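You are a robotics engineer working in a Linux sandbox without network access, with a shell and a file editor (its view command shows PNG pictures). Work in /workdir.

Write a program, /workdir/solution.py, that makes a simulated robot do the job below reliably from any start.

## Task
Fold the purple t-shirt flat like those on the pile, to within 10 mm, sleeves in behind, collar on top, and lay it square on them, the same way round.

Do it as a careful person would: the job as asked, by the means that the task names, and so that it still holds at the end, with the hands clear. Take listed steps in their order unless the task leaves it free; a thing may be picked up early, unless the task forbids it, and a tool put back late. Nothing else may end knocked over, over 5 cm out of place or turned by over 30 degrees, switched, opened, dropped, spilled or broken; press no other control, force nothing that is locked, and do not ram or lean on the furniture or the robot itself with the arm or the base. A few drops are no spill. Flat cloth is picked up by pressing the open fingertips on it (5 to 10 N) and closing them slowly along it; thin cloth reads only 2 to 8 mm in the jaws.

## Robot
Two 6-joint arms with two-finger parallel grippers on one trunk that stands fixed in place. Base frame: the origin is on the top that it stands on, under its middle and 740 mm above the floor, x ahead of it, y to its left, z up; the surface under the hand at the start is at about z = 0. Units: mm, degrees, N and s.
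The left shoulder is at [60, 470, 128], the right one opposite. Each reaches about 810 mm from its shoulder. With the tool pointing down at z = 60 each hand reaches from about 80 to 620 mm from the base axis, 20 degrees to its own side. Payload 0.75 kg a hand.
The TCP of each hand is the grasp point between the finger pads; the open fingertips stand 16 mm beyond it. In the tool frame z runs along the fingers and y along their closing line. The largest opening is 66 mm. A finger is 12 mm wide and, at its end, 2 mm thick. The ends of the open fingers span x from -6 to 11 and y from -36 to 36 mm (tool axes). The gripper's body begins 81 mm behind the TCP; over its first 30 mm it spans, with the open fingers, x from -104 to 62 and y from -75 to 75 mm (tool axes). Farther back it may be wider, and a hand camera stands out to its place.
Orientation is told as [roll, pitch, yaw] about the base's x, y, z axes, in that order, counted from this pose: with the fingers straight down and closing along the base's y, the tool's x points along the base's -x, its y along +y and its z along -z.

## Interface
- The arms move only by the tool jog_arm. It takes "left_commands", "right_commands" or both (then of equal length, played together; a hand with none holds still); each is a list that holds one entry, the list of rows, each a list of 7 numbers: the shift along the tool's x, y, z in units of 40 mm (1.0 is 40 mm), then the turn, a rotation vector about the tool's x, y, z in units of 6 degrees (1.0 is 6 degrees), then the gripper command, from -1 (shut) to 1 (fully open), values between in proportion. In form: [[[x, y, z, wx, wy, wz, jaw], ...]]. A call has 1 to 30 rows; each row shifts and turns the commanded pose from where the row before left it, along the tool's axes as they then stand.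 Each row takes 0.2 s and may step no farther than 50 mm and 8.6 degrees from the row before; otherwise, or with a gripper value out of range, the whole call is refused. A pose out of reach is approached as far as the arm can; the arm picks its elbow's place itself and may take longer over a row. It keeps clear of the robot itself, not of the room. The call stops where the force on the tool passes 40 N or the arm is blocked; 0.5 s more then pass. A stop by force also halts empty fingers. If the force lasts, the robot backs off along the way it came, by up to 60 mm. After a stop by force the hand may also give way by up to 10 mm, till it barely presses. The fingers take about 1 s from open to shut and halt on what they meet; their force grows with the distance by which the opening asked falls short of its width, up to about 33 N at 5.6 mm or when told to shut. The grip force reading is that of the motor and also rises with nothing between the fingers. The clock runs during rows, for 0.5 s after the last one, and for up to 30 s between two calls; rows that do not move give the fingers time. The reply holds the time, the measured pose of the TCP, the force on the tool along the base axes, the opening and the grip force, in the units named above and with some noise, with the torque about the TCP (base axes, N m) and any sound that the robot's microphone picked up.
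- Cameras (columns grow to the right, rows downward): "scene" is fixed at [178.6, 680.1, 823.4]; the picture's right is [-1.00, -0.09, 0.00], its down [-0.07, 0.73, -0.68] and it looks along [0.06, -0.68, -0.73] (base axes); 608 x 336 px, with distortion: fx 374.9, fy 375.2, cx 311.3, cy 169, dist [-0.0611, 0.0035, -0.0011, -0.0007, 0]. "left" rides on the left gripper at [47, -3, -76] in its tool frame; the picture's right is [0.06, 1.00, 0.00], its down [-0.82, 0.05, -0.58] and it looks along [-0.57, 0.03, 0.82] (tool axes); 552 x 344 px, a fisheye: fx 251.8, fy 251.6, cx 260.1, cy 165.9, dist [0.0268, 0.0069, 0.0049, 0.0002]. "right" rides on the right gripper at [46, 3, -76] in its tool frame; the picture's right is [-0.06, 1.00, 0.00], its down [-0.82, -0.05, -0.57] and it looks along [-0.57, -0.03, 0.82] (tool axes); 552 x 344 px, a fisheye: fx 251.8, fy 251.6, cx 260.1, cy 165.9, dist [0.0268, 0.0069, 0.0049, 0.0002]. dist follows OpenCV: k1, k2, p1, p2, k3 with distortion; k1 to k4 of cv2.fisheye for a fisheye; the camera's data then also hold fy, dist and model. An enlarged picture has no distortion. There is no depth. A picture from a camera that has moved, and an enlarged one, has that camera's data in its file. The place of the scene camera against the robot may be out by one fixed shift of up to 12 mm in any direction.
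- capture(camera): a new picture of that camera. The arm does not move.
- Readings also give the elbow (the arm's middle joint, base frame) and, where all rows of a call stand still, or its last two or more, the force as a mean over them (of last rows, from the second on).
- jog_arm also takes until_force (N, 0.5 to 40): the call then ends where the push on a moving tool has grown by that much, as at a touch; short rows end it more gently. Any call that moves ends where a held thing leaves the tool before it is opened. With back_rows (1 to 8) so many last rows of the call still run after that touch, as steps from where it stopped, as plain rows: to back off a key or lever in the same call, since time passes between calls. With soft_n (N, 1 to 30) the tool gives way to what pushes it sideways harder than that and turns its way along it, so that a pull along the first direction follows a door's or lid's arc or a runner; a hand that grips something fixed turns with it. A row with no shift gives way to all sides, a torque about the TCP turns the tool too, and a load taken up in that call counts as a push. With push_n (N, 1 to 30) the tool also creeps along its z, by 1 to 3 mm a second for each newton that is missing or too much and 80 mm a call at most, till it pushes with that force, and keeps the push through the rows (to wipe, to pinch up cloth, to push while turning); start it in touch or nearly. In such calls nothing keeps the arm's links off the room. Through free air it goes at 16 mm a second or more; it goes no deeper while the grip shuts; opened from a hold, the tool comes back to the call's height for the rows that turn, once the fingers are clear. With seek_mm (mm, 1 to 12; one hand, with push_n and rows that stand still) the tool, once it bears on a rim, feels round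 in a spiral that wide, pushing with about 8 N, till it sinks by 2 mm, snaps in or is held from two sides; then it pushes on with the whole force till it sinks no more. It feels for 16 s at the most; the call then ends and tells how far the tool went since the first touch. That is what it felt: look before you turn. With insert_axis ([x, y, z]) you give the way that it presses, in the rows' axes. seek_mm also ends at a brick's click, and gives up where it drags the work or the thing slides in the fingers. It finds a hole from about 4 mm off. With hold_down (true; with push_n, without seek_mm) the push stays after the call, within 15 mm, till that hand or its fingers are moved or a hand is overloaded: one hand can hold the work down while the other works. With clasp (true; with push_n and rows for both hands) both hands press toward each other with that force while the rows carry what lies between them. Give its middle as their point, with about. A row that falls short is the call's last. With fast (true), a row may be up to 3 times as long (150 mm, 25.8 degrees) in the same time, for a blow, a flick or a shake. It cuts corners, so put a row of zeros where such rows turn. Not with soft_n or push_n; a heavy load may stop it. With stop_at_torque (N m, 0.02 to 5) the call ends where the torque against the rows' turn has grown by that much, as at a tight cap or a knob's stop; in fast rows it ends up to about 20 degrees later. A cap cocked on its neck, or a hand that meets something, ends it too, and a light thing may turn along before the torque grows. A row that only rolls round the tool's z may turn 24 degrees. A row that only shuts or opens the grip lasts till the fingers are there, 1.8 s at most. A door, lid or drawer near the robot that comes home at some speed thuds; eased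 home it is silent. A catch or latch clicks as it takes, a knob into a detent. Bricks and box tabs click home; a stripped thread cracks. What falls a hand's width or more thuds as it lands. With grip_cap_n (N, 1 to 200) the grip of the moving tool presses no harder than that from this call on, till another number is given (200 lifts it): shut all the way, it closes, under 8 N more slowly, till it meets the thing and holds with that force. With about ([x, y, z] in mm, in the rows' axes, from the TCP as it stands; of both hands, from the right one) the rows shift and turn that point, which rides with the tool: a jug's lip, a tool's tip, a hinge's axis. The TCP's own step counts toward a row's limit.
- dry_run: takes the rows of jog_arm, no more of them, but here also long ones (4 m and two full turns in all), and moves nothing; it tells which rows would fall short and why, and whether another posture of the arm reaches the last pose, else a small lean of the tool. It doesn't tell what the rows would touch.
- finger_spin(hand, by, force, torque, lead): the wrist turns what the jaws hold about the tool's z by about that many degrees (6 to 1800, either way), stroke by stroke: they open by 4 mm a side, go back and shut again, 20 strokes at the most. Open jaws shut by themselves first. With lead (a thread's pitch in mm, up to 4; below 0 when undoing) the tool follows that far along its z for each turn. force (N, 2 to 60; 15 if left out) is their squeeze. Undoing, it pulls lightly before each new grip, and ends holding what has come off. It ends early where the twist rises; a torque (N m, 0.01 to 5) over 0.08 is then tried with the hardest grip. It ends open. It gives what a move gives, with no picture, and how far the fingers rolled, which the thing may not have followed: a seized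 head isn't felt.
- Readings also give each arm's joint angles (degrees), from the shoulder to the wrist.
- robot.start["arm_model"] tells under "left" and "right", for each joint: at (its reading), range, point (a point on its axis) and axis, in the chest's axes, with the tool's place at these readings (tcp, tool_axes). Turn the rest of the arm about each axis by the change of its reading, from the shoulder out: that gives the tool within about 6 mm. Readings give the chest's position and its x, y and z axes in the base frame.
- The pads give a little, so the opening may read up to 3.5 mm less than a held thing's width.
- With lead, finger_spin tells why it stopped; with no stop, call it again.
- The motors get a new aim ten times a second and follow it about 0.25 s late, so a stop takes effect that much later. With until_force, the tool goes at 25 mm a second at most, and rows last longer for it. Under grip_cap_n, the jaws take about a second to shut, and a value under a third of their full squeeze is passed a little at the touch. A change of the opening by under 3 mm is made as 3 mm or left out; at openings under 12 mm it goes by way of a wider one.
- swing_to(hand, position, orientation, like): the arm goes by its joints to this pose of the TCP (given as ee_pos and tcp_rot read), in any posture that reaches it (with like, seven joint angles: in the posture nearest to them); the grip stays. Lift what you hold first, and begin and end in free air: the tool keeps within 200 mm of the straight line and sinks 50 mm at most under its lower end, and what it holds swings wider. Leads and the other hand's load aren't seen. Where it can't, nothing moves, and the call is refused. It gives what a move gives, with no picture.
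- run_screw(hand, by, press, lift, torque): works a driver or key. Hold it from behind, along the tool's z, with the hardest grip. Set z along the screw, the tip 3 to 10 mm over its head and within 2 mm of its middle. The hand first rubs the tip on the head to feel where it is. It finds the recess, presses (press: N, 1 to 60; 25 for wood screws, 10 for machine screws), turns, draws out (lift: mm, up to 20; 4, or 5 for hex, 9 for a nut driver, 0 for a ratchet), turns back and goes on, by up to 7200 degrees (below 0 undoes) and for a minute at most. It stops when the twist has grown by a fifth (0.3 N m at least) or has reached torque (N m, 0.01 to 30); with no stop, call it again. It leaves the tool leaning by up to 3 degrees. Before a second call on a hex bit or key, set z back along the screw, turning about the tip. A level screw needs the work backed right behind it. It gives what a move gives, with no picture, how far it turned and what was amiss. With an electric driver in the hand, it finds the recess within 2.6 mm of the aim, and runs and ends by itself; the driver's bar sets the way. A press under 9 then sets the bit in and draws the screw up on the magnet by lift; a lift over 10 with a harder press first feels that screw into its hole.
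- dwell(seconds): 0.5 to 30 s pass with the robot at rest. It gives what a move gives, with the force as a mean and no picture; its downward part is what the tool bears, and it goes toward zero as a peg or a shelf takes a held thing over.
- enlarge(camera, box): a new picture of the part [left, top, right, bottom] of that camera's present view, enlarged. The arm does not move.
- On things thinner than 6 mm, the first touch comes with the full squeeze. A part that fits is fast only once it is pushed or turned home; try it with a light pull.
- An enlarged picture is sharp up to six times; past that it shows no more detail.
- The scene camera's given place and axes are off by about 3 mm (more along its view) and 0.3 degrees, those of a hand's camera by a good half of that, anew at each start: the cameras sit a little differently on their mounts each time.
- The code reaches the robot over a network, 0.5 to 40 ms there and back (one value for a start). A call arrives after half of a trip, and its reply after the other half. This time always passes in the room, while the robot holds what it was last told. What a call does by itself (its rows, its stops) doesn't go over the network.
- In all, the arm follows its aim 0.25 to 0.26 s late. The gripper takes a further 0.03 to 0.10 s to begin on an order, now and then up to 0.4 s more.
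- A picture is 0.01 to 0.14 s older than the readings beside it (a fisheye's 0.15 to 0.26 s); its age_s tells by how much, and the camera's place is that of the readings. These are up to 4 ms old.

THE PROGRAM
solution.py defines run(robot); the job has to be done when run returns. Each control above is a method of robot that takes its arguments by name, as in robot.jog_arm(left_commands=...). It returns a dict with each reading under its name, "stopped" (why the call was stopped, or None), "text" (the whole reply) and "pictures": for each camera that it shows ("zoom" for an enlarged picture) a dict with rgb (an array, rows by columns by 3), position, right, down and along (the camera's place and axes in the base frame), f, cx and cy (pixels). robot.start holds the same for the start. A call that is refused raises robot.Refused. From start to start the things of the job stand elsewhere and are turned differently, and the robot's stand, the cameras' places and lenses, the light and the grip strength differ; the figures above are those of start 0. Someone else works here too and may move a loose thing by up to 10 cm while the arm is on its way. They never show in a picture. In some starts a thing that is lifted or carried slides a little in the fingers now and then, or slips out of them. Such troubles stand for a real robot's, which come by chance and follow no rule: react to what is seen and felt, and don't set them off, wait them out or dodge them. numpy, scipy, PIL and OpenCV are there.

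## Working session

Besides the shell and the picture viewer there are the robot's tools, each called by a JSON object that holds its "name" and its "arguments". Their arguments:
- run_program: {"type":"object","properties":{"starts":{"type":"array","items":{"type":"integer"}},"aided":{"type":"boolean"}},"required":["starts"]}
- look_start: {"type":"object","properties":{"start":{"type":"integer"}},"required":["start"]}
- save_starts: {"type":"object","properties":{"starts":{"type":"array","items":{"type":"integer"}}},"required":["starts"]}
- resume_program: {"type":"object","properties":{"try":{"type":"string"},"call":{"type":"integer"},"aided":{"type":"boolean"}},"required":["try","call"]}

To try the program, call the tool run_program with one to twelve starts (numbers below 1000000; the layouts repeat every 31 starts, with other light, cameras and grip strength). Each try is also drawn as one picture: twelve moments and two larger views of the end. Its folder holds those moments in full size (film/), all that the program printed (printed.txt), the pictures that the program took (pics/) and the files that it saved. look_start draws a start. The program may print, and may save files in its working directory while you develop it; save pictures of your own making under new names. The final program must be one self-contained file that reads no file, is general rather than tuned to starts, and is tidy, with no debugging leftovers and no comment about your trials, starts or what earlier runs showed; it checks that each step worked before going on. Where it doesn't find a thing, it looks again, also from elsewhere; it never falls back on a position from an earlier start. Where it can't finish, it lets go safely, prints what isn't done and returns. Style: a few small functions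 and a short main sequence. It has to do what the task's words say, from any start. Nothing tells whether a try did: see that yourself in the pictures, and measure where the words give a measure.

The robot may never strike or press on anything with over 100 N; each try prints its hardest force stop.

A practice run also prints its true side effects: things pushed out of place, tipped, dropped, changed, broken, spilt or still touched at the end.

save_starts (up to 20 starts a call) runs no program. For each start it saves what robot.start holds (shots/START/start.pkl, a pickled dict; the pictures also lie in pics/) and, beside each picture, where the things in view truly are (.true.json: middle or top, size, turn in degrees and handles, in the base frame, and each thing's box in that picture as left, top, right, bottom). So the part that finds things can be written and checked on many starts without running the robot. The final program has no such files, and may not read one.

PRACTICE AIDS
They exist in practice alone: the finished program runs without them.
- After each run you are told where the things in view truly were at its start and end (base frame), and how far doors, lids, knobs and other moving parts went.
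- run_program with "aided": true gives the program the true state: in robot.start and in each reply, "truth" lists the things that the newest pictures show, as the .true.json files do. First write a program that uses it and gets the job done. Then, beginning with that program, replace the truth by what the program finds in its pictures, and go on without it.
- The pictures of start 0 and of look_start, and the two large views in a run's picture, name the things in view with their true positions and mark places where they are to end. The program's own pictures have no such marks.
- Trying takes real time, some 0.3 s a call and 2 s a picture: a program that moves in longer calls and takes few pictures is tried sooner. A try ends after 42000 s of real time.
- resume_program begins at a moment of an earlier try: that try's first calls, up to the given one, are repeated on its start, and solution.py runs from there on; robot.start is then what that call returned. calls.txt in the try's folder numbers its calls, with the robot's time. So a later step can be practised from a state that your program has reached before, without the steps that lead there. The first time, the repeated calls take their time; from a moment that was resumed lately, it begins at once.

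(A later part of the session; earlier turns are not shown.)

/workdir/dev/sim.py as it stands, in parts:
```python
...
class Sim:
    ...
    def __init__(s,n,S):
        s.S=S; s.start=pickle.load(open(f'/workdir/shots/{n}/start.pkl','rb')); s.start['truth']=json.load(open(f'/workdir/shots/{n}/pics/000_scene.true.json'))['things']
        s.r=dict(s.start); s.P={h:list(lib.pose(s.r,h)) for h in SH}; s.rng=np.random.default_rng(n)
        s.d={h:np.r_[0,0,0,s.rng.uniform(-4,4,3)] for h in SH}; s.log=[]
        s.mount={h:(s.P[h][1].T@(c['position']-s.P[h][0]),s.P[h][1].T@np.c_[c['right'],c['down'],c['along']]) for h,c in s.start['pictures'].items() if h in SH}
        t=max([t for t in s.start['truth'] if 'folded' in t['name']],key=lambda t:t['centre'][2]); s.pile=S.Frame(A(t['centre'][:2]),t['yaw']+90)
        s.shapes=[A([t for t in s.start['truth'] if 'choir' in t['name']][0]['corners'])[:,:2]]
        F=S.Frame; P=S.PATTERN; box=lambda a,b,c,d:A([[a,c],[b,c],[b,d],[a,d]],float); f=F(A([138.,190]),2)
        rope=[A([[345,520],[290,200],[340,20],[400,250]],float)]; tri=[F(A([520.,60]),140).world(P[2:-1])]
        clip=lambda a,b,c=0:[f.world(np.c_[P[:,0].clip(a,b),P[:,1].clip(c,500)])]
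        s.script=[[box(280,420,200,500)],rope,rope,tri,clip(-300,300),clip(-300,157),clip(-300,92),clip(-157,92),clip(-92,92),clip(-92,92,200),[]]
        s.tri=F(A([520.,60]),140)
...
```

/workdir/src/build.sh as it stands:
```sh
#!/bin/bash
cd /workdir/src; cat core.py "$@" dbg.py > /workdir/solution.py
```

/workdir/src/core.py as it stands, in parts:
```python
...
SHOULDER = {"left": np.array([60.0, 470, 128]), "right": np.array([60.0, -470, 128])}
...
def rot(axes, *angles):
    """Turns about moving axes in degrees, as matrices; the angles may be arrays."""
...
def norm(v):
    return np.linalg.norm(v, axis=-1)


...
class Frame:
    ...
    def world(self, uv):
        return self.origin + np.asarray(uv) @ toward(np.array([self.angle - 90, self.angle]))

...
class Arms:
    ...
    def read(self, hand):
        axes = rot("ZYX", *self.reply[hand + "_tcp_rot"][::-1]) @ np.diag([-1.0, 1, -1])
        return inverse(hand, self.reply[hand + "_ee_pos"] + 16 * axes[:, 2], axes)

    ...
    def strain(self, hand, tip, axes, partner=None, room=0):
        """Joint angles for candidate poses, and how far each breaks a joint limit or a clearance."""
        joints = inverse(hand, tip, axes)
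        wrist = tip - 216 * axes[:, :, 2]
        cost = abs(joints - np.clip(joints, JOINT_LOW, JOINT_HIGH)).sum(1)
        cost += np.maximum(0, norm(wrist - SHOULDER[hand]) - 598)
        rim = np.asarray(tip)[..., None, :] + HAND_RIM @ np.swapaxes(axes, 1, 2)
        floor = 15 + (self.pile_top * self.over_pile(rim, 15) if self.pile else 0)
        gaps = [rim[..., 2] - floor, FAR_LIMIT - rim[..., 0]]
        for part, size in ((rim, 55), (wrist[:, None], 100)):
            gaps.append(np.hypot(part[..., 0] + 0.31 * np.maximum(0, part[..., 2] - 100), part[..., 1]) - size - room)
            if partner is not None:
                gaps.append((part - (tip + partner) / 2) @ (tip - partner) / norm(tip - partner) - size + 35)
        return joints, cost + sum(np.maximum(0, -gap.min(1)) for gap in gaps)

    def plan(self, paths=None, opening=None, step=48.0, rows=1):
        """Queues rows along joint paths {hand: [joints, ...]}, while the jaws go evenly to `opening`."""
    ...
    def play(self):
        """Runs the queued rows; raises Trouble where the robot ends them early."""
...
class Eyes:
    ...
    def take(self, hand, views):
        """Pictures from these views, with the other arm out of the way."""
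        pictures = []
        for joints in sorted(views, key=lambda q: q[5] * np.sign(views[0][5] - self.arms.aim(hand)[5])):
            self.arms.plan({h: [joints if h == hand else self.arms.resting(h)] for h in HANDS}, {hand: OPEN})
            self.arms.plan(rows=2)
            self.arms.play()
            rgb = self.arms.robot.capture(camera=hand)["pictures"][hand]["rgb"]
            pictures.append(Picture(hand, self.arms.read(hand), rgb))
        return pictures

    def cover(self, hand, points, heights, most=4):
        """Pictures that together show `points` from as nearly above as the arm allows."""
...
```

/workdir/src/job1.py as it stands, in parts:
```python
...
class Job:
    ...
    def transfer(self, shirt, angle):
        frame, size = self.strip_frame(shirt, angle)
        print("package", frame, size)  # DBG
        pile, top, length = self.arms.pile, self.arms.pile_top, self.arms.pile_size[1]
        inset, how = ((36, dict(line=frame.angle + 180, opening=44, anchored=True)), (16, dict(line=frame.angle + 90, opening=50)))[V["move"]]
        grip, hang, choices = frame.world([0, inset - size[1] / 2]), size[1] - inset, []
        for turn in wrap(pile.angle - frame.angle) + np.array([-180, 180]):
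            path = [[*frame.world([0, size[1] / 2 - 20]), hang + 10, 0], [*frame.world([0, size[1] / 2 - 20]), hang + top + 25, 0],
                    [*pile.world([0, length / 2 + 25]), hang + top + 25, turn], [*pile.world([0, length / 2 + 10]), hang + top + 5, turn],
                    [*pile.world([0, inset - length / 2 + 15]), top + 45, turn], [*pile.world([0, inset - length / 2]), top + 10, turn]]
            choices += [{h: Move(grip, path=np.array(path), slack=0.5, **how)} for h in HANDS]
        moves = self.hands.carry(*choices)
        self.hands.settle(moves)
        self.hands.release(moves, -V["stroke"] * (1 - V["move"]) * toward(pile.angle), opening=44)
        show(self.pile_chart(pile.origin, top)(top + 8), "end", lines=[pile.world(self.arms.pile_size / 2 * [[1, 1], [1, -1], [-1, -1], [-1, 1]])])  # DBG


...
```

```bash
cd /workdir && python - <<'E'
s=open('src/job1.py').read()
s=s.replace("path = [[*frame.world([0, size[1] / 2 - 20]), hang + 10, 0], [*frame.world([0, size[1] / 2 - 20]), hang + top + 25, 0],","path = [[*frame.world([0, -15]), hang - 20, 0], [*frame.world([0, -15]), hang + top + 25, 0],")
open('src/job1.py','w').write(s)
s=open('src/core.py').read()
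s=s.replace("""        for part, size in ((rim, 55), (wrist[:, None], 100)):
""","""        elbow = SHOULDER[hand] + rot("ZY", joints[:, 0], joints[:, 1]) @ [60, 0, 300]
        for part, size in ((rim, 55), (np.linspace(wrist, elbow, 4, axis=1), 100)):
""")
s=s.replace("""            if partner is not None:
                gaps.append((part - (tip + partner) / 2) @ (tip - partner) / norm(tip - partner) - size + 35)
""","""        if partner is not None:
            for part, size in ((rim, 20), (wrist[:, None], 65)):
                gaps.append((part - (tip + partner) / 2) @ (tip - partner) / norm(tip - partner) - size)
""")
s=s.replace("""            self.arms.plan(rows=2)
            self.arms.play()
            rgb =""","""            self.arms.plan(rows=2)
            try:
                self.arms.play()
            except (Trouble, self.arms.robot.Refused) as trouble:
                print("A view was left out:", trouble)
                continue
            rgb =""")
open('src/core.py','w').write(s)
E
sed -i 's/f=F(A(\[138.,190\]),2)/f=F(A([138.,150]),2)/' dev/sim.py
src/build.sh hands.py job1.py && for s in 0 1 3 7 12 28; do python dev/sim.py $s | grep -v offset | grep unreach | head -5; grep -E '^(carry|TROUBLE|sol\.|bench|[A-Za-z]*Error)' /tmp/m_start$s/log.txt | sed 's/array//g; s/  */ /g' | cut -c1-200 | awk '/carry/{printf "%s ", $2; l=$0; next} {print} END{print l}'; done
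```

```text
bench Frame(origin=([135., 145.]), angle=0) 6.535598345863605
18 25 28 25 80 36 2 4 84 51 carry 51 {'left': (([174., 151.]), 182, ([ 102., -202., 75., -169.]), ([-74., 10., 122., -0., 48., 13.]), ([-89., 47., 50., 9., 52., 165.]))}
bench Frame(origin=([135., 145.]), angle=0) -40
19 28 31 24 115 30 5 4 4 70 64 carry 64 {'right': (([373., 159.]), 182, ([ 179., -275., 75., -186.]), ([ 58., 55., 56., 41., 37., -60.]), ([ 59., -18., 136., 0., 62., 152.]))}
bench Frame(origin=([135., 145.]), angle=0) -40
19 28 31 23 64 25 1 2 2 70 117 carry 117 {'right': (([353., 158.]), 92, ([ 155., -205., 75., 146.]), ([ 74., 61., 44., -43., 51., 69.]), ([ 70., -8., 126., 0., 62., -78.]))}
bench Frame(origin=([135., 145.]), angle=0) -40
20 28 31 23 121 30 4 7 5 70 38 carry 38 {'left': (([353., 158.]), 92, ([ 42., -172., 76., -197.]), ([-47., 24., 99., -0., 56., -49.]), ([-92., 45., 49., 1., 62., 103.]))}
bench Frame(origin=([135., 145.]), angle=0) -40
18 28 31 22 81 24 5 2 4 70 47 carry 47 {'left': (([353., 159.]), 92, ([ 165., -297., 76., -159.]), ([-47., 24., 99., -0., 56., -49.]), ([-85., 63., 32., 19., 29., 61.]))}
bench Frame(origin=([135., 145.]), angle=0) -40
20 28 31 23 90 30 6 7 4 1 36 carry 36 {'left': (([352., 158.]), 93, ([ 24., -236., 75., -174.]), ([-47., 24., 99., -0., 56., -50.]), ([-88., 51., 46., -23., 45., 94.]))}
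```

{"name": "run_program", "arguments": {"starts": [0,1,3,7,8,9,12,15,16,19,27,28], "aided": true}}

```text
start 0: the program ran to its end; ended at 343 s after 148 calls; force stops 1, the hardest at 43 N; side effects: none; picture: runs/008_start0/film.png
truly, at the start (base frame, mm): purple choir t-shirt middle [145.0, 159.0, 30.0], its own corners (two of the hem, then the upper outer ends) [[108.0, 162.0, 2.0], [103.0, 220.0, 2.0], [94.0, 180.0, 23.0], [178.0, 168.0, 1.0]], the middle of its top edge [162.0, 229.0, 3.0], 21% lying open; music book middle [557.0, -403.0, 24.0], turned -1.0 degrees; music book middle [558.0, -403.0, 8.0], turned -1.0 degrees; stock box middle [630.0, 500.0, 28.0], turned -95.0 degrees; folded purple t-shirt middle [180.0, -184.0, 52.0], turned -77.0 degrees; folded purple t-shirt middle [180.0, -181.0, 31.0], turned -76.0 degrees; folded purple t-shirt middle [187.0, -183.0, 10.0], turned -78.0 degrees; pencil middle [645.0, 680.0, 3.0], turned -60.0 degrees
truly, at the end (base frame, mm): purple choir t-shirt middle [331.0, 363.0, 12.0], its own corners (two of the hem, then the upper outer ends) [[318.0, 387.0, 1.0], [419.0, 148.0, 2.0], [279.0, 208.0, 1.0], [369.0, 544.0, 12.0]], the middle of its top edge [352.0, 360.0, 28.0], 42% lying open; music book middle [557.0, -403.0, 24.0], turned -1.0 degrees; folded purple t-shirt middle [180.0, -184.0, 52.0], turned -77.0 degrees; music book middle [558.0, -403.0, 8.0], turned -1.0 degrees; folded purple t-shirt middle [180.0, -181.0, 31.0], turned -76.0 degrees; folded purple t-shirt middle [187.0, -183.0, 10.0], turned -78.0 degrees

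start 1: the program ran to its end; ended at 80 s after 49 calls; force stops 0; side effects: none; picture: runs/008_start1/film.png
truly, at the start (base frame, mm): purple choir t-shirt middle [141.0, 184.0, 30.0], its own corners (two of the hem, then the upper outer ends) [[106.0, 194.0, 2.0], [114.0, 253.0, 2.0], [96.0, 215.0, 23.0], [175.0, 185.0, 1.0]], the middle of its top edge [173.0, 249.0, 3.0], 21% lying open; music book middle [557.0, -403.0, 24.0], turned -1.0 degrees; music book middle [558.0, -403.0, 8.0], turned -1.0 degrees; folded purple t-shirt middle [259.0, -279.0, 52.0], turned -94.0 degrees; folded purple t-shirt middle [258.0, -281.0, 31.0], turned -92.0 degrees; folded purple t-shirt middle [263.0, -289.0, 10.0], turned -95.0 degrees
truly, at the end (base frame, mm): purple choir t-shirt middle [141.0, 184.0, 30.0], its own corners (two of the hem, then the upper outer ends) [[106.0, 194.0, 2.0], [114.0, 253.0, 2.0], [96.0, 215.0, 23.0], [175.0, 185.0, 1.0]], the middle of its top edge [173.0, 249.0, 3.0], 21% lying open; folded purple t-shirt middle [259.0, -279.0, 52.0], turned -94.0 degrees; folded purple t-shirt middle [258.0, -281.0, 31.0], turned -92.0 degrees; stock box middle [630.0, 500.0, 28.0], turned -95.0 degrees; folded purple t-shirt middle [263.0, -289.0, 10.0], turned -95.0 degrees

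start 3: the program ran to its end; ended at 84 s after 50 calls; force stops 0; side effects: none; picture: runs/008_start3/film.png
truly, at the start (base frame, mm): purple choir t-shirt middle [233.0, 113.0, 30.0], its own corners (two of the hem, then the upper outer ends) [[197.0, 119.0, 2.0], [197.0, 177.0, 2.0], [184.0, 138.0, 23.0], [267.0, 118.0, 1.0]], the middle of its top edge [256.0, 181.0, 3.0], 21% lying open; music book middle [557.0, -453.0, 24.0], turned -1.0 degrees; music book middle [558.0, -453.0, 8.0], turned -1.0 degrees; folded purple t-shirt middle [240.0, -258.0, 52.0], turned -122.0 degrees; folded purple t-shirt middle [236.0, -254.0, 31.0], turned -121.0 degrees; folded purple t-shirt middle [238.0, -262.0, 10.0], turned -124.0 degrees; stock box middle [630.0, 450.0, 28.0], turned -95.0 degrees; pencil middle [645.0, 630.0, 3.0], turned -60.0 degrees
truly, at the end (base frame, mm): purple choir t-shirt middle [233.0, 113.0, 30.0], its own corners (two of the hem, then the upper outer ends) [[197.0, 119.0, 2.0], [197.0, 177.0, 2.0], [184.0, 138.0, 23.0], [267.0, 118.0, 1.0]], the middle of its top edge [256.0, 181.0, 3.0], 21% lying open; folded purple t-shirt middle [240.0, -258.0, 52.0], turned -122.0 degrees; folded purple t-shirt middle [236.0, -254.0, 31.0], turned -121.0 degrees; folded purple t-shirt middle [238.0, -262.0, 10.0], turned -124.0 degrees; stock box middle [630.0, 450.0, 28.0], turned -95.0 degrees

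start 7: the program ran to its end; ended at 342 s after 147 calls; force stops 3, the hardest at 47 N; side effects: none; picture: runs/008_start7/film.png
truly, at the start (base frame, mm): purple choir t-shirt middle [161.0, 160.0, 30.0], its own corners (two of the hem, then the upper outer ends) [[125.0, 160.0, 2.0], [115.0, 218.0, 2.0], [109.0, 177.0, 23.0], [194.0, 172.0, 1.0]], the middle of its top edge [173.0, 232.0, 3.0], 21% lying open; music book middle [557.0, -403.0, 24.0], turned -1.0 degrees; music book middle [558.0, -403.0, 8.0], turned -1.0 degrees; folded purple t-shirt middle [138.0, -198.0, 52.0], turned -105.0 degrees; folded purple t-shirt middle [136.0, -203.0, 31.0], turned -103.0 degrees; folded purple t-shirt middle [140.0, -208.0, 10.0], turned -106.0 degrees; stock box middle [630.0, 500.0, 28.0], turned -95.0 degrees
truly, at the end (base frame, mm): purple choir t-shirt middle [343.0, 327.0, 12.0], its own corners (two of the hem, then the upper outer ends) [[325.0, 204.0, 2.0], [346.0, 338.0, 2.0], [346.0, 597.0, 16.0], [328.0, 118.0, 8.0]], the middle of its top edge [415.0, 351.0, 10.0], 39% lying open; music book middle [557.0, -403.0, 24.0], turned -1.0 degrees; music book middle [558.0, -403.0, 8.0], turned -1.0 degrees; folded purple t-shirt middle [138.0, -198.0, 52.0], turned -105.0 degrees; folded purple t-shirt middle [136.0, -203.0, 31.0], turned -103.0 degrees

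start 8: the program ran to its end; ended at 81 s after 49 calls; force stops 0; side effects: none; picture: runs/008_start8/film.png
truly, at the start (base frame, mm): purple choir t-shirt middle [203.0, 141.0, 30.0], its own corners (two of the hem, then the upper outer ends) [[167.0, 148.0, 2.0], [169.0, 207.0, 2.0], [155.0, 168.0, 23.0], [237.0, 146.0, 1.0]], the middle of its top edge [229.0, 209.0, 3.0], 21% lying open; music book middle [557.0, -403.0, 24.0], turned -1.0 degrees; music book middle [558.0, -403.0, 8.0], turned -1.0 degrees; folded purple t-shirt middle [174.0, -224.0, 52.0], turned -108.0 degrees; folded purple t-shirt middle [171.0, -225.0, 31.0], turned -107.0 degrees; folded purple t-shirt middle [175.0, -231.0, 10.0], turned -110.0 degrees
truly, at the end (base frame, mm): purple choir t-shirt middle [203.0, 141.0, 30.0], its own corners (two of the hem, then the upper outer ends) [[167.0, 148.0, 2.0], [169.0, 207.0, 2.0], [155.0, 168.0, 23.0], [237.0, 146.0, 1.0]], the middle of its top edge [229.0, 209.0, 3.0], 21% lying open; folded purple t-shirt middle [174.0, -224.0, 52.0], turned -108.0 degrees; folded purple t-shirt middle [171.0, -225.0, 31.0], turned -107.0 degrees; folded purple t-shirt middle [175.0, -231.0, 10.0], turned -110.0 degrees; stock box middle [630.0, 500.0, 28.0], turned -95.0 degrees

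start 9: the program ran to its end; ended at 338 s after 146 calls; force stops 4, the hardest at 44 N; side effects: none; picture: runs/008_start9/film.png
truly, at the start (base frame, mm): purple choir t-shirt middle [184.0, 132.0, 30.0], its own corners (two of the hem, then the upper outer ends) [[151.0, 149.0, 2.0], [169.0, 205.0, 2.0], [145.0, 171.0, 23.0], [218.0, 127.0, 1.0]], the middle of its top edge [226.0, 190.0, 3.0], 21% lying open; music book middle [557.0, -453.0, 24.0], turned -1.0 degrees; music book middle [558.0, -453.0, 8.0], turned -1.0 degrees; folded purple t-shirt middle [185.0, -191.0, 52.0], turned -74.0 degrees; folded purple t-shirt middle [184.0, -191.0, 31.0], turned -73.0 degrees; folded purple t-shirt middle [192.0, -192.0, 10.0], turned -75.0 degrees
truly, at the end (base frame, mm): purple choir t-shirt middle [323.0, 365.0, 16.0], its own corners (two of the hem, then the upper outer ends) [[303.0, 174.0, 10.0], [294.0, 307.0, 2.0], [319.0, 640.0, 23.0], [299.0, 165.0, 24.0]], the middle of its top edge [388.0, 401.0, 5.0], 34% lying open; music book middle [557.0, -453.0, 24.0], turned -1.0 degrees; music book middle [558.0, -453.0, 8.0], turned -1.0 degrees; folded purple t-shirt middle [185.0, -191.0, 52.0], turned -74.0 degrees; folded purple t-shirt middle [184.0, -191.0, 31.0], turned -73.0 degrees; folded purple t-shirt middle [192.0, -192.0, 10.0], turned -75.0 degrees

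start 12: the program ran to its end; ended at 86 s after 50 calls; force stops 0; side effects: none; picture: runs/008_start12/film.png
truly, at the start (base frame, mm): purple choir t-shirt middle [107.0, 166.0, 30.0], its own corners (two of the hem, then the upper outer ends) [[80.0, 190.0, 2.0], [111.0, 240.0, 2.0], [79.0, 213.0, 23.0], [139.0, 153.0, 1.0]], the middle of its top edge [163.0, 211.0, 3.0], 21% lying open; music book middle [557.0, -403.0, 24.0], turned -1.0 degrees; music book middle [558.0, -403.0, 8.0], turned -1.0 degrees; folded purple t-shirt middle [257.0, -259.0, 52.0], turned -67.0 degrees; folded purple t-shirt middle [256.0, -263.0, 31.0], turned -66.0 degrees; folded purple t-shirt middle [264.0, -264.0, 10.0], turned -69.0 degrees; stock box middle [630.0, 500.0, 28.0], turned -95.0 degrees
truly, at the end (base frame, mm): purple choir t-shirt middle [107.0, 166.0, 30.0], its own corners (two of the hem, then the upper outer ends) [[80.0, 190.0, 2.0], [111.0, 240.0, 2.0], [79.0, 213.0, 23.0], [139.0, 153.0, 1.0]], the middle of its top edge [163.0, 211.0, 3.0], 21% lying open; stock box middle [630.0, 500.0, 28.0], turned -95.0 degrees; folded purple t-shirt middle [257.0, -259.0, 52.0], turned -67.0 degrees

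start 15: the program ran to its end; ended at 420 s after 162 calls; force stops 0; side effects: none; picture: runs/008_start15/film.png
truly, at the start (base frame, mm): purple choir t-shirt middle [181.0, 104.0, 30.0], its own corners (two of the hem, then the upper outer ends) [[144.0, 111.0, 2.0], [146.0, 170.0, 2.0], [132.0, 130.0, 23.0], [214.0, 109.0, 1.0]], the middle of its top edge [205.0, 172.0, 3.0], 21% lying open; folded purple t-shirt middle [185.0, -245.0, 52.0], turned -95.0 degrees; folded purple t-shirt middle [183.0, -248.0, 31.0], turned -94.0 degrees; folded purple t-shirt middle [189.0, -257.0, 10.0], turned -97.0 degrees; stock box middle [630.0, 400.0, 28.0], turned -95.0 degrees; pencil middle [645.0, 580.0, 3.0], turned -60.0 degrees
truly, at the end (base frame, mm): purple choir t-shirt middle [402.0, 114.0, 11.0], its own corners (two of the hem, then the upper outer ends) [[231.0, 53.0, 2.0], [180.0, 171.0, 2.0], [446.0, 303.0, 3.0], [457.0, -22.0, 1.0]], the middle of its top edge [504.0, 141.0, 29.0], 59% lying open; folded purple t-shirt middle [185.0, -245.0, 52.0], turned -95.0 degrees; music book middle [557.0, -503.0, 24.0], turned -1.0 degrees; music book middle [558.0, -503.0, 8.0], turned -1.0 degrees; folded purple t-shirt middle [183.0, -248.0, 31.0], turned -94.0 degrees; folded purple t-shirt middle [189.0, -257.0, 10.0], turned -97.0 degrees

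start 16: the program ran to its end; ended at 386 s after 158 calls; force stops 1, the hardest at 50 N; side effects: none; picture: runs/008_start16/film.png
truly, at the start (base frame, mm): purple choir t-shirt middle [195.0, 156.0, 30.0], its own corners (two of the hem, then the upper outer ends) [[159.0, 153.0, 2.0], [146.0, 211.0, 2.0], [142.0, 169.0, 23.0], [227.0, 168.0, 1.0]], the middle of its top edge [203.0, 227.0, 3.0], 21% lying open; music book middle [557.0, -403.0, 24.0], turned -1.0 degrees; music book middle [558.0, -403.0, 8.0], turned -1.0 degrees; folded purple t-shirt middle [189.0, -184.0, 52.0], turned -71.0 degrees; folded purple t-shirt middle [188.0, -186.0, 31.0], turned -70.0 degrees; folded purple t-shirt middle [196.0, -187.0, 10.0], turned -73.0 degrees
truly, at the end (base frame, mm): purple choir t-shirt middle [212.0, -182.0, 76.0], its own corners (two of the hem, then the upper outer ends) [[262.0, -131.0, 64.0], [320.0, -242.0, 27.0], [296.0, -51.0, 15.0], [270.0, -89.0, 62.0]], the middle of its top edge [157.0, -231.0, 92.0], 26% lying open; music book middle [557.0, -403.0, 24.0], turned -1.0 degrees; music book middle [558.0, -403.0, 8.0], turned -1.0 degrees; folded purple t-shirt middle [189.0, -184.0, 52.0], turned -71.0 degrees; folded purple t-shirt middle [188.0, -186.0, 31.0], turned -70.0 degrees; stock box middle [630.0, 500.0, 28.0], turned -95.0 degrees; folded purple t-shirt middle [196.0, -187.0, 10.0], turned -73.0 degrees

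start 19: the program ran to its end; ended at 79 s after 50 calls; force stops 0; side effects: none; picture: runs/008_start19/film.png
truly, at the start (base frame, mm): purple choir t-shirt middle [139.0, 151.0, 30.0], its own corners (two of the hem, then the upper outer ends) [[103.0, 159.0, 2.0], [106.0, 218.0, 2.0], [92.0, 179.0, 23.0], [173.0, 154.0, 1.0]], the middle of its top edge [166.0, 218.0, 3.0], 21% lying open; music book middle [557.0, -403.0, 24.0], turned -1.0 degrees; music book middle [558.0, -403.0, 8.0], turned -1.0 degrees; folded purple t-shirt middle [271.0, -158.0, 52.0], turned -88.0 degrees; folded purple t-shirt middle [272.0, -156.0, 31.0], turned -87.0 degrees; folded purple t-shirt middle [278.0, -164.0, 10.0], turned -90.0 degrees
truly, at the end (base frame, mm): purple choir t-shirt middle [139.0, 151.0, 30.0], its own corners (two of the hem, then the upper outer ends) [[103.0, 159.0, 2.0], [106.0, 218.0, 2.0], [92.0, 179.0, 23.0], [173.0, 154.0, 1.0]], the middle of its top edge [166.0, 218.0, 3.0], 21% lying open; folded purple t-shirt middle [271.0, -158.0, 52.0], turned -88.0 degrees; folded purple t-shirt middle [272.0, -156.0, 31.0], turned -87.0 degrees; folded purple t-shirt middle [278.0, -164.0, 10.0], turned -90.0 degrees; music book middle [557.0, -403.0, 24.0], turned -1.0 degrees; music book middle [558.0, -403.0, 8.0], turned -1.0 degrees; stock box middle [630.0, 500.0, 28.0], turned -95.0 degrees

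start 27: the program ran to its end; ended at 80 s after 49 calls; force stops 0; side effects: none; picture: runs/008_start27/film.png
truly, at the start (base frame, mm): purple choir t-shirt middle [181.0, 65.0, 30.0], its own corners (two of the hem, then the upper outer ends) [[151.0, 86.0, 2.0], [177.0, 139.0, 2.0], [148.0, 109.0, 23.0], [214.0, 56.0, 1.0]], the middle of its top edge [232.0, 117.0, 3.0], 21% lying open; music book middle [557.0, -503.0, 24.0], turned -1.0 degrees; music book middle [558.0, -503.0, 8.0], turned -1.0 degrees; folded purple t-shirt middle [205.0, -221.0, 52.0], turned -72.0 degrees; folded purple t-shirt middle [204.0, -221.0, 31.0], turned -71.0 degrees; folded purple t-shirt middle [212.0, -223.0, 10.0], turned -74.0 degrees; stock box middle [630.0, 400.0, 28.0], turned -95.0 degrees
truly, at the end (base frame, mm): purple choir t-shirt middle [181.0, 65.0, 30.0], its own corners (two of the hem, then the upper outer ends) [[151.0, 86.0, 2.0], [177.0, 139.0, 2.0], [148.0, 109.0, 23.0], [214.0, 56.0, 1.0]], the middle of its top edge [232.0, 117.0, 3.0], 21% lying open; folded purple t-shirt middle [205.0, -221.0, 52.0], turned -72.0 degrees; folded purple t-shirt middle [204.0, -221.0, 31.0], turned -71.0 degrees; folded purple t-shirt middle [212.0, -223.0, 10.0], turned -74.0 degrees

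start 28: the program ran to its end; ended at 95 s after 52 calls; force stops 0; side effects: none; picture: runs/008_start28/film.png
truly, at the start (base frame, mm): purple choir t-shirt middle [106.0, 138.0, 30.0], its own corners (two of the hem, then the upper outer ends) [[72.0, 151.0, 2.0], [84.0, 209.0, 2.0], [64.0, 172.0, 23.0], [140.0, 137.0, 1.0]], the middle of its top edge [143.0, 200.0, 3.0], 21% lying open; music book middle [557.0, -403.0, 24.0], turned -1.0 degrees; music book middle [558.0, -403.0, 8.0], turned -1.0 degrees; folded purple t-shirt middle [121.0, -220.0, 52.0], turned -81.0 degrees; stock box middle [630.0, 500.0, 28.0], turned -95.0 degrees; folded purple t-shirt middle [121.0, -215.0, 31.0], turned -79.0 degrees; folded purple t-shirt middle [128.0, -220.0, 10.0], turned -82.0 degrees
truly, at the end (base frame, mm): purple choir t-shirt middle [106.0, 138.0, 30.0], its own corners (two of the hem, then the upper outer ends) [[72.0, 151.0, 2.0], [84.0, 209.0, 2.0], [64.0, 172.0, 23.0], [140.0, 137.0, 1.0]], the middle of its top edge [143.0, 200.0, 3.0], 21% lying open; folded purple t-shirt middle [121.0, -220.0, 52.0], turned -81.0 degrees; folded purple t-shirt middle [121.0, -215.0, 31.0], turned -79.0 degrees; folded purple t-shirt middle [128.0, -220.0, 10.0], turned -82.0 degrees; stock box middle [630.0, 500.0, 28.0], turned -95.0 degrees
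```

```bash
cd /workdir; for s in 0 1 3 7 8 9 12 15 16 19 27 28; do echo "== $s"; grep -E '^(CAL|pile|A view|Trouble|.*Trouble:|.*Error|END|Fri|Sat)' runs/008_start$s/log.txt | sed 's/array//g; s/  */ /g' | cut -c1-260; done
```

```text
== 0
Fri Jan 1 20:16:50 2027
CAL [8, 6] 0.81 [ 164.8 -187.8 56.3 101.1 -163.2 60.6 119.9 -237.3 60.5] {'left': ([-0.1, 0.1, 0.2, 0.5, 0.2, 1.6]), 'right': ([-0. , -0.8, 0.4, 0.3, -0.6, -4.2])}
pile Frame(origin=([ 175.8, -184.1]), angle=np.float64(14.55712067223024)) [177.2 213.8] [ 128.6 -196.1 59.1] [[ 0.9 -10.1]
<run_path>.Trouble: the shirt did not come flat
END Fri Jan 1 20:55:06 2027
== 1
Fri Jan 1 20:16:53 2027
<run_path>.Trouble: the print on the pile was not seen often enough
END Fri Jan 1 20:18:13 2027
== 3
Fri Jan 1 20:17:12 2027
<run_path>.Trouble: the print on the pile was not seen often enough
END Fri Jan 1 20:18:32 2027
== 7
Fri Jan 1 20:17:12 2027
CAL [7, 6] 0.64 [ 121. -195.2 56.8 77.4 -134.7 61.2 58.9 -210.6 61.1] {'left': ([-0.1, -0.4, 0.1, -0.4, 0.2, -2. ]), 'right': ([ 0.5, 0. , 0.1, -0.2, 0.3, -1. ])}
pile Frame(origin=([ 128.6, -197.9]), angle=np.float64(-13.571493007318168)) [178.6 217.6] [ 85.8 -180.2 59.7] [[ 0.5 -8.5]
<run_path>.Trouble: the shirt did not come flat
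END Fri Jan 1 20:50:13 2027
== 8
Fri Jan 1 20:17:10 2027
<run_path>.Trouble: the print on the pile was not seen often enough
END Fri Jan 1 20:18:29 2027
== 9
Fri Jan 1 20:16:53 2027
CAL [6, 6] 0.74 [ 171.9 -194.5 59.5 107.2 -172.6 63.3 129.5 -245.5 63.2] {'left': ([ 0.2, -0.5, 0.1, -1.1, -0.5, -1. ]), 'right': ([-0.9, -0.5, -0.1, 2.9, -0.6, -2.9])}
pile Frame(origin=([ 180.4, -189.7]), angle=np.float64(16.94811291586231)) [176.9 212.7] [ 136.2 -204.2 62. ] [[ 0.8 -9.7]
<run_path>.Trouble: the shirt did not come flat
END Fri Jan 1 20:49:36 2027
== 12
Fri Jan 1 20:17:11 2027
<run_path>.Trouble: the print on the pile was not seen often enough
END Fri Jan 1 20:18:33 2027
== 15
Fri Jan 1 20:17:09 2027
CAL [10, 9] 0.92 [ 167.7 -244.2 59.1 115. -198.6 64.9 109.7 -274.9 64.8] {'left': ([ 0.3, 0. , 0. , -1.3, 0.2, -1.6]), 'right': ([ 0.3, -0.7, 0. , 1.1, 0. , 1.2])}
pile Frame(origin=([ 178.2, -245.2]), angle=np.float64(-3.8125354089234236)) [176.8 213.8] [ 130.8 -239.2 62.9] [[ 0.6 -10.8]
<run_path>.Trouble: the shirt did not come flat
END Fri Jan 1 21:00:25 2027
== 16
Fri Jan 1 20:16:53 2027
CAL [6, 5] 0.58 [ 170.5 -192.2 56.1 104.9 -172.8 60.7 130.1 -245.4 59.9] {'left': ([-1.3, 0.2, -0.3, 0.8, -2. , -2.5]), 'right': ([ 0.8, -0.1, 0.1, -4.5, 1.9, -0.1])}
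pile Frame(origin=([ 182.8, -187.3]), angle=np.float64(19.137733382230323)) [179.9 217.4] [ 135.1 -203.5 58.9] [[ 1.2 -10.5]
END Fri Jan 1 20:56:30 2027
== 19
Fri Jan 1 20:16:53 2027
<run_path>.Trouble: the print on the pile was not seen often enough
END Fri Jan 1 20:18:09 2027
== 27
Fri Jan 1 20:16:53 2027
<run_path>.Trouble: the print on the pile was not seen often enough
END Fri Jan 1 20:18:10 2027
== 28
Fri Jan 1 20:17:11 2027
<run_path>.Trouble: the print on the pile was not seen often enough
END Fri Jan 1 20:18:42 2027
```

```bash
cd /workdir && ROW=1 python dev/charts.py 008 0.36 10 40,660,-160,700 '0:heap|pull|rope|should|failed' '7:heap|pull|rope|should|failed' '9:heap|pull|rope|should|failed' '15:heap|pull|rope|should|failed' '16:heap|pull|rope|should|failed' && python -c "
import cv2; print(cv2.imread('/tmp/a.png').shape)"; ROW=1 python dev/charts.py 008 0.44 5 40,660,-160,700 '0:heap|pull|rope|should|failed' '7:heap|pull|rope|should|failed' '9:heap|pull|rope|should|failed'
```

```text
(1120, 3100, 3)
```

View /tmp/a.png

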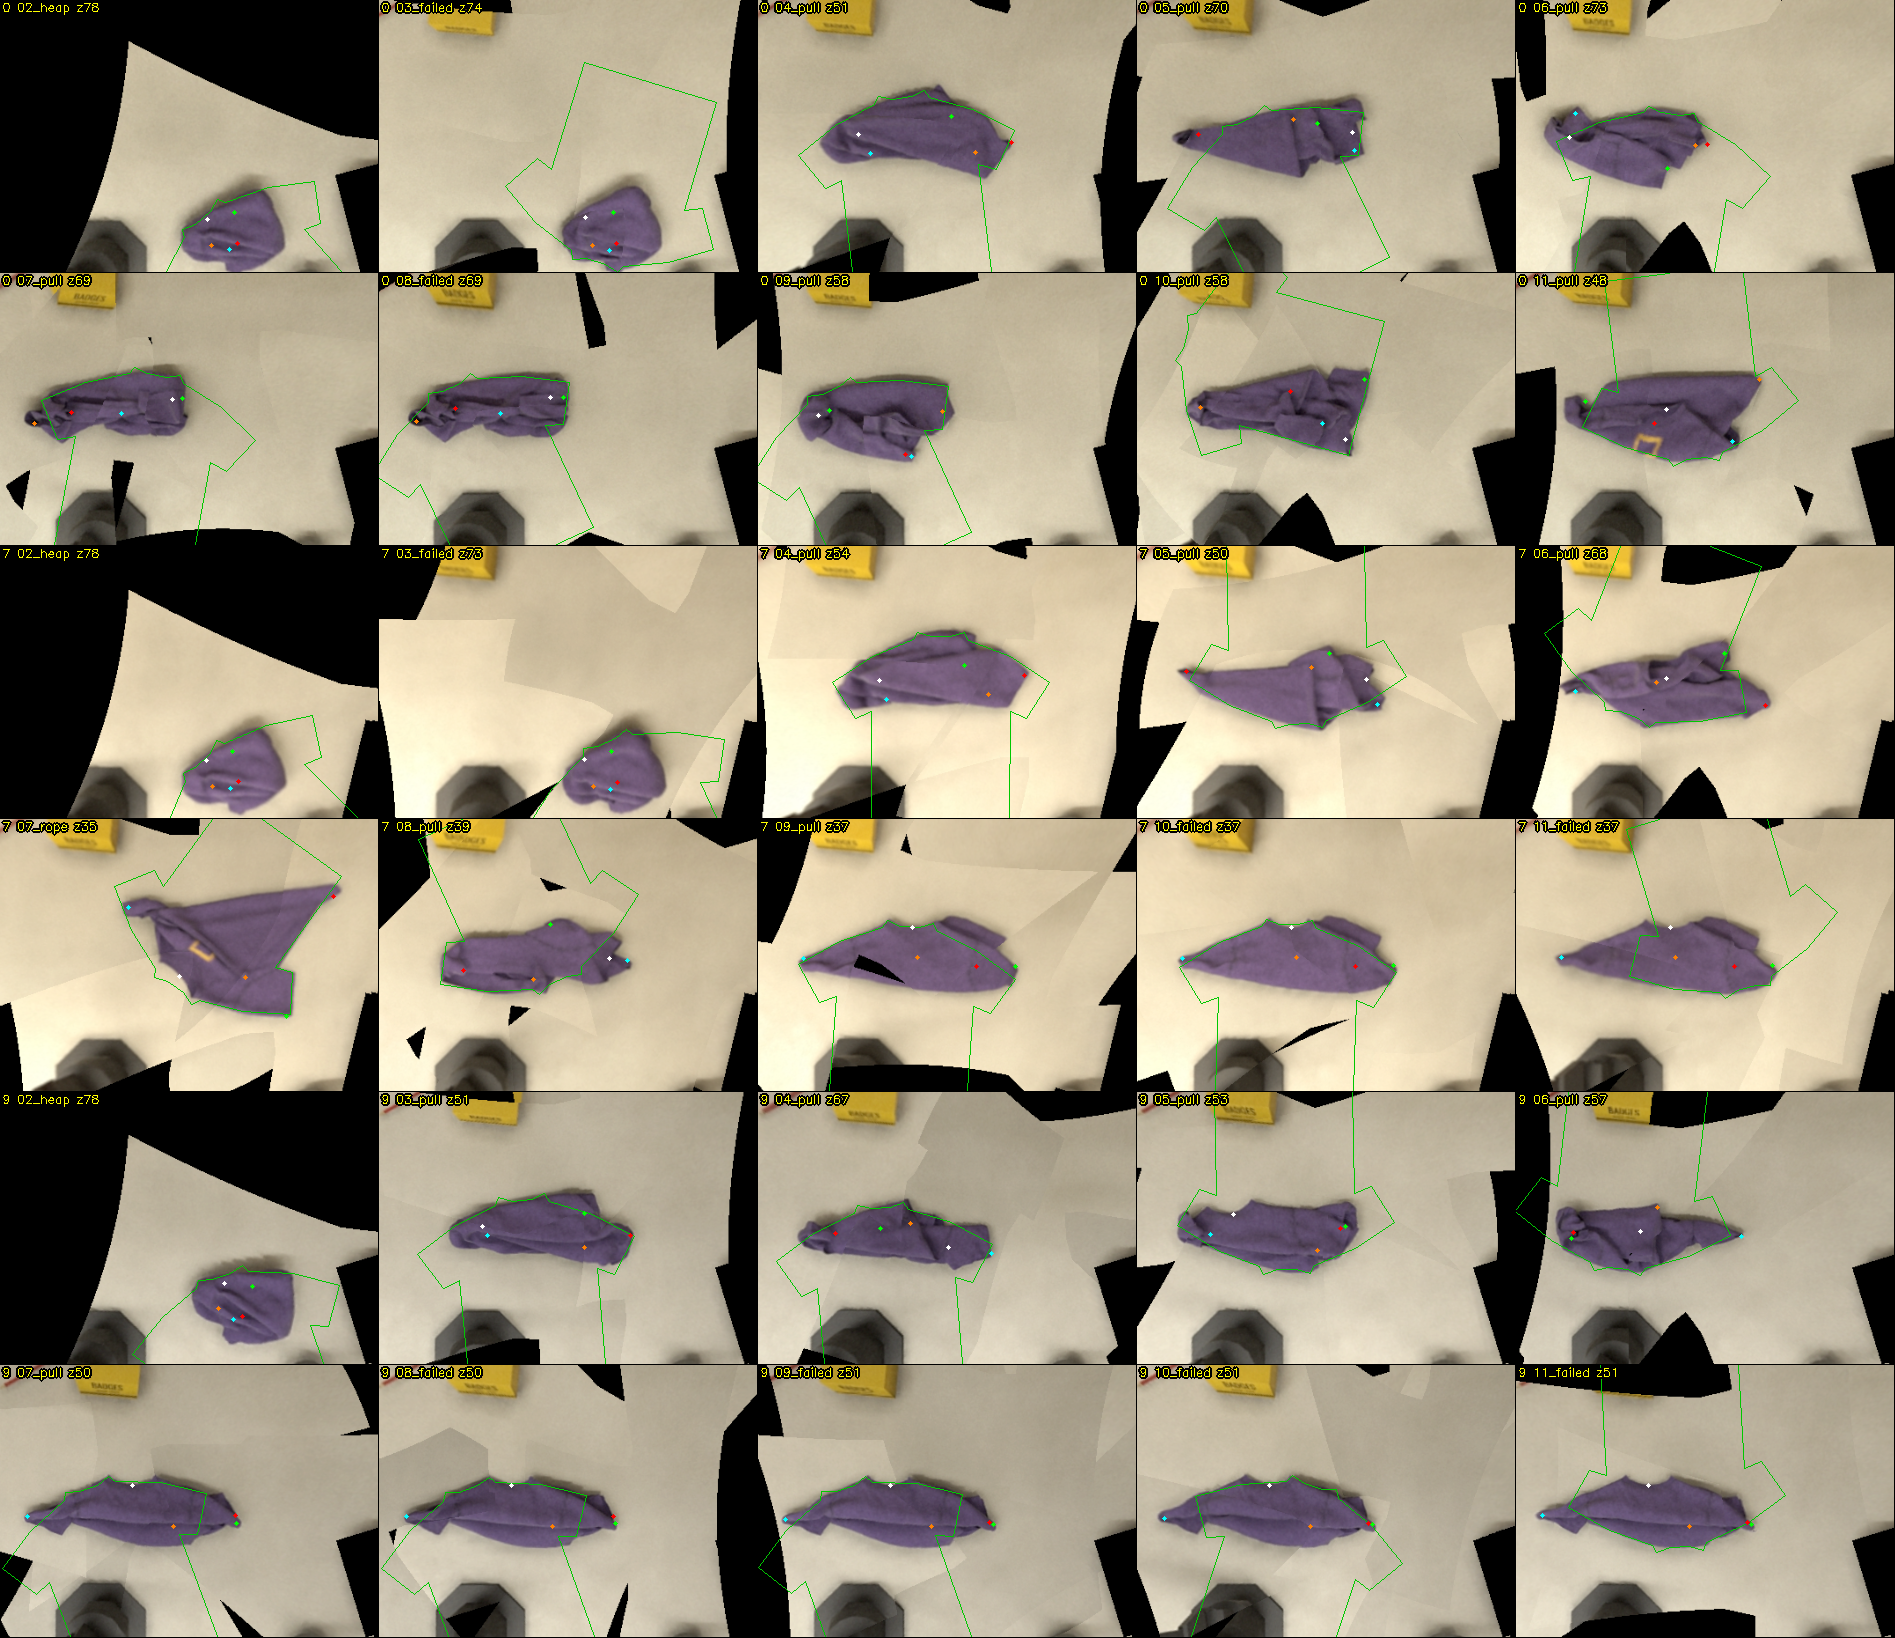

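```bash
cd /workdir && ROW=1 python dev/charts.py 008 0.44 5 40,660,-300,560 '15:^(?!01)' '16:^(?!01)'; for s in 0 7 9 15 16; do echo "== $s"; grep -E -B1 'TROUBLE|A view' runs/008_start$s/log.txt | cut -c1-420; done
```

```text
== 0
#56 carry<pull<unfold t=95.4 dt=1.8 real=45 | l p=[123, 243, 24] F=[0, 1, 6] gap=50.0 stopped in row 3 (left hand): the force on the tool passed its limit at 43 N (the readings are from after the stop); the commanded pose is now the measured one
TROUBLE stopped in row 3 (left hand): the force on the tool passed its limit at 43 N (the readings are from after the stop); the commanded pose is now the measured one
--
#106 carry<pull<unfold t=231.1 dt=3.1 real=57 | l p=[401, 296, 20] F=[-1, 0, 4] gap=29.4 stopped in row 5 (left hand): the held thing left the tool; the commanded pose is now the measured one
TROUBLE stopped in row 5 (left hand): the held thing left the tool; the commanded pose is now the measured one
== 7
#58 carry<pull<unfold t=99.0 dt=1.7 real=33 | l p=[132, 244, 22] F=[0, 1, 5] gap=48.7 stopped in row 3 (left hand): the force on the tool passed its limit at 47 N (the readings are from after the stop); the commanded pose is now the measured one
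TROUBLE stopped in row 3 (left hand): the force on the tool passed its limit at 47 N (the readings are from after the stop); the commanded pose is now the measured one
--
#128 carry<spread<spread_rope<unfold t=304.5 dt=2.2 real=25 | l p=[332, 581, 16] F=[-6, -1, 10] gap=50.2 | r p=[320, 138, 21] F=[2, 3, 2] gap=38.8 stopped in row 4 (left hand): the force on the tool passed its limit at 40 N (the readings are from after the stop); the commanded pose is now the measured one
TROUBLE stopped in row 4 (left hand): the force on the tool passed its limit at 40 N (the readings are from after the stop); the commanded pose is now the measured one
--
#139 carry<spread<spread_rope<unfold t=329.3 dt=2.7 real=23 | l p=[335, 581, 16] F=[-6, -1, 8] gap=27.9 | r p=[316, 135, 21] F=[-2, -3, 2] gap=27.9 stopped in row 5 (left hand): the force on the tool passed its limit at 40 N (the readings are from after the stop); the commanded pose is now the measured one
TROUBLE stopped in row 5 (left hand): the force on the tool passed its limit at 40 N (the readings are from after the stop); the commanded pose is now the measured one
== 9
#107 carry<spread<spread_rope<unfold t=252.2 dt=1.9 real=18 | l p=[312, 620, 16] F=[2, 0, 4] gap=46.2 | r p=[300, 174, 17] F=[1, 1, 1] gap=39.7 stopped in row 4 (left hand): the force on the tool passed its limit at 44 N (the readings are from after the stop); the commanded pose is now the measured one
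TROUBLE stopped in row 4 (left hand): the force on the tool passed its limit at 44 N (the readings are from after the stop); the commanded pose is now the measured one
--
#118 carry<spread<spread_rope<unfold t=278.6 dt=2.2 real=26 | l p=[308, 618, 16] F=[1, 0, 0] gap=40.8 | r p=[292, 184, 17] F=[-1, -5, 6] gap=22.7 stopped in row 5 (left hand): the force on the tool passed its limit at 40 N (the readings are from after the stop); the commanded pose is now the measured one
TROUBLE stopped in row 5 (left hand): the force on the tool passed its limit at 40 N (the readings are from after the stop); the commanded pose is now the measured one
--
#129 carry<spread<spread_rope<unfold t=303.1 dt=2.7 real=25 | l p=[306, 623, 16] F=[1, 1, 4] gap=18.6 | r p=[291, 181, 18] F=[-1, -3, 1] gap=17.0 stopped in row 6 (left hand): the force on the tool passed its limit at 44 N (the readings are from after the stop); the commanded pose is now the measured one
TROUBLE stopped in row 6 (left hand): the force on the tool passed its limit at 44 N (the readings are from after the stop); the commanded pose is now the measured one
--
#140 carry<spread<spread_rope<unfold t=327.5 dt=2.9 real=23 | l p=[314, 628, 16] F=[0, 0, 5] gap=16.2 | r p=[290, 181, 17] F=[2, 6, 3] gap=20.5 stopped in row 6 (left hand): the force on the tool passed its limit at 42 N (the readings are from after the stop); the commanded pose is now the measured one
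TROUBLE stopped in row 6 (left hand): the force on the tool passed its limit at 42 N (the readings are from after the stop); the commanded pose is now the measured one
== 15
== 16
#56 carry<pull<unfold t=99.8 dt=1.3 real=32 | l p=[165, 248, 23] F=[1, 0, 5] gap=40.9 stopped in row 3 (left hand): the force on the tool passed its limit at 50 N (the readings are from after the stop); the commanded pose is now the measured one
TROUBLE stopped in row 3 (left hand): the force on the tool passed its limit at 50 N (the readings are from after the stop); the commanded pose is now the measured one
--
#116 carry<flip<fold_side t=279.5 dt=7.5 real=5 | l p=[426, -67, 144] F=[1, 1, 0] gap=38.0 | r p=[281, -90, 208] F=[4, 4, 2] gap=37.0 right hand out of reach, approached as far as the arm can: row 30 (row 30: the arm would meet the other arm; short by 26.0 mm and 3.0 degrees) the left wrist leant on something, up to 13 N stopped in row 30 (left hand): the arm was blocked; the commanded pose is now the measured one
TROUBLE stopped in row 30 (left hand): the arm was blocked; the commanded pose is now the measured one
#117 recover<<module> t=280.5 dt=1.0 real=1 | l p=[436, -58, 146] F=[-3, 8, -1] gap=56.4 left hand out of reach, approached as far as the arm can: row 2 (row 2: the arm would meet the other arm; short by 1.0 mm and 4.0 degrees)
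TROUBLE 2 a pose was out of reach
```

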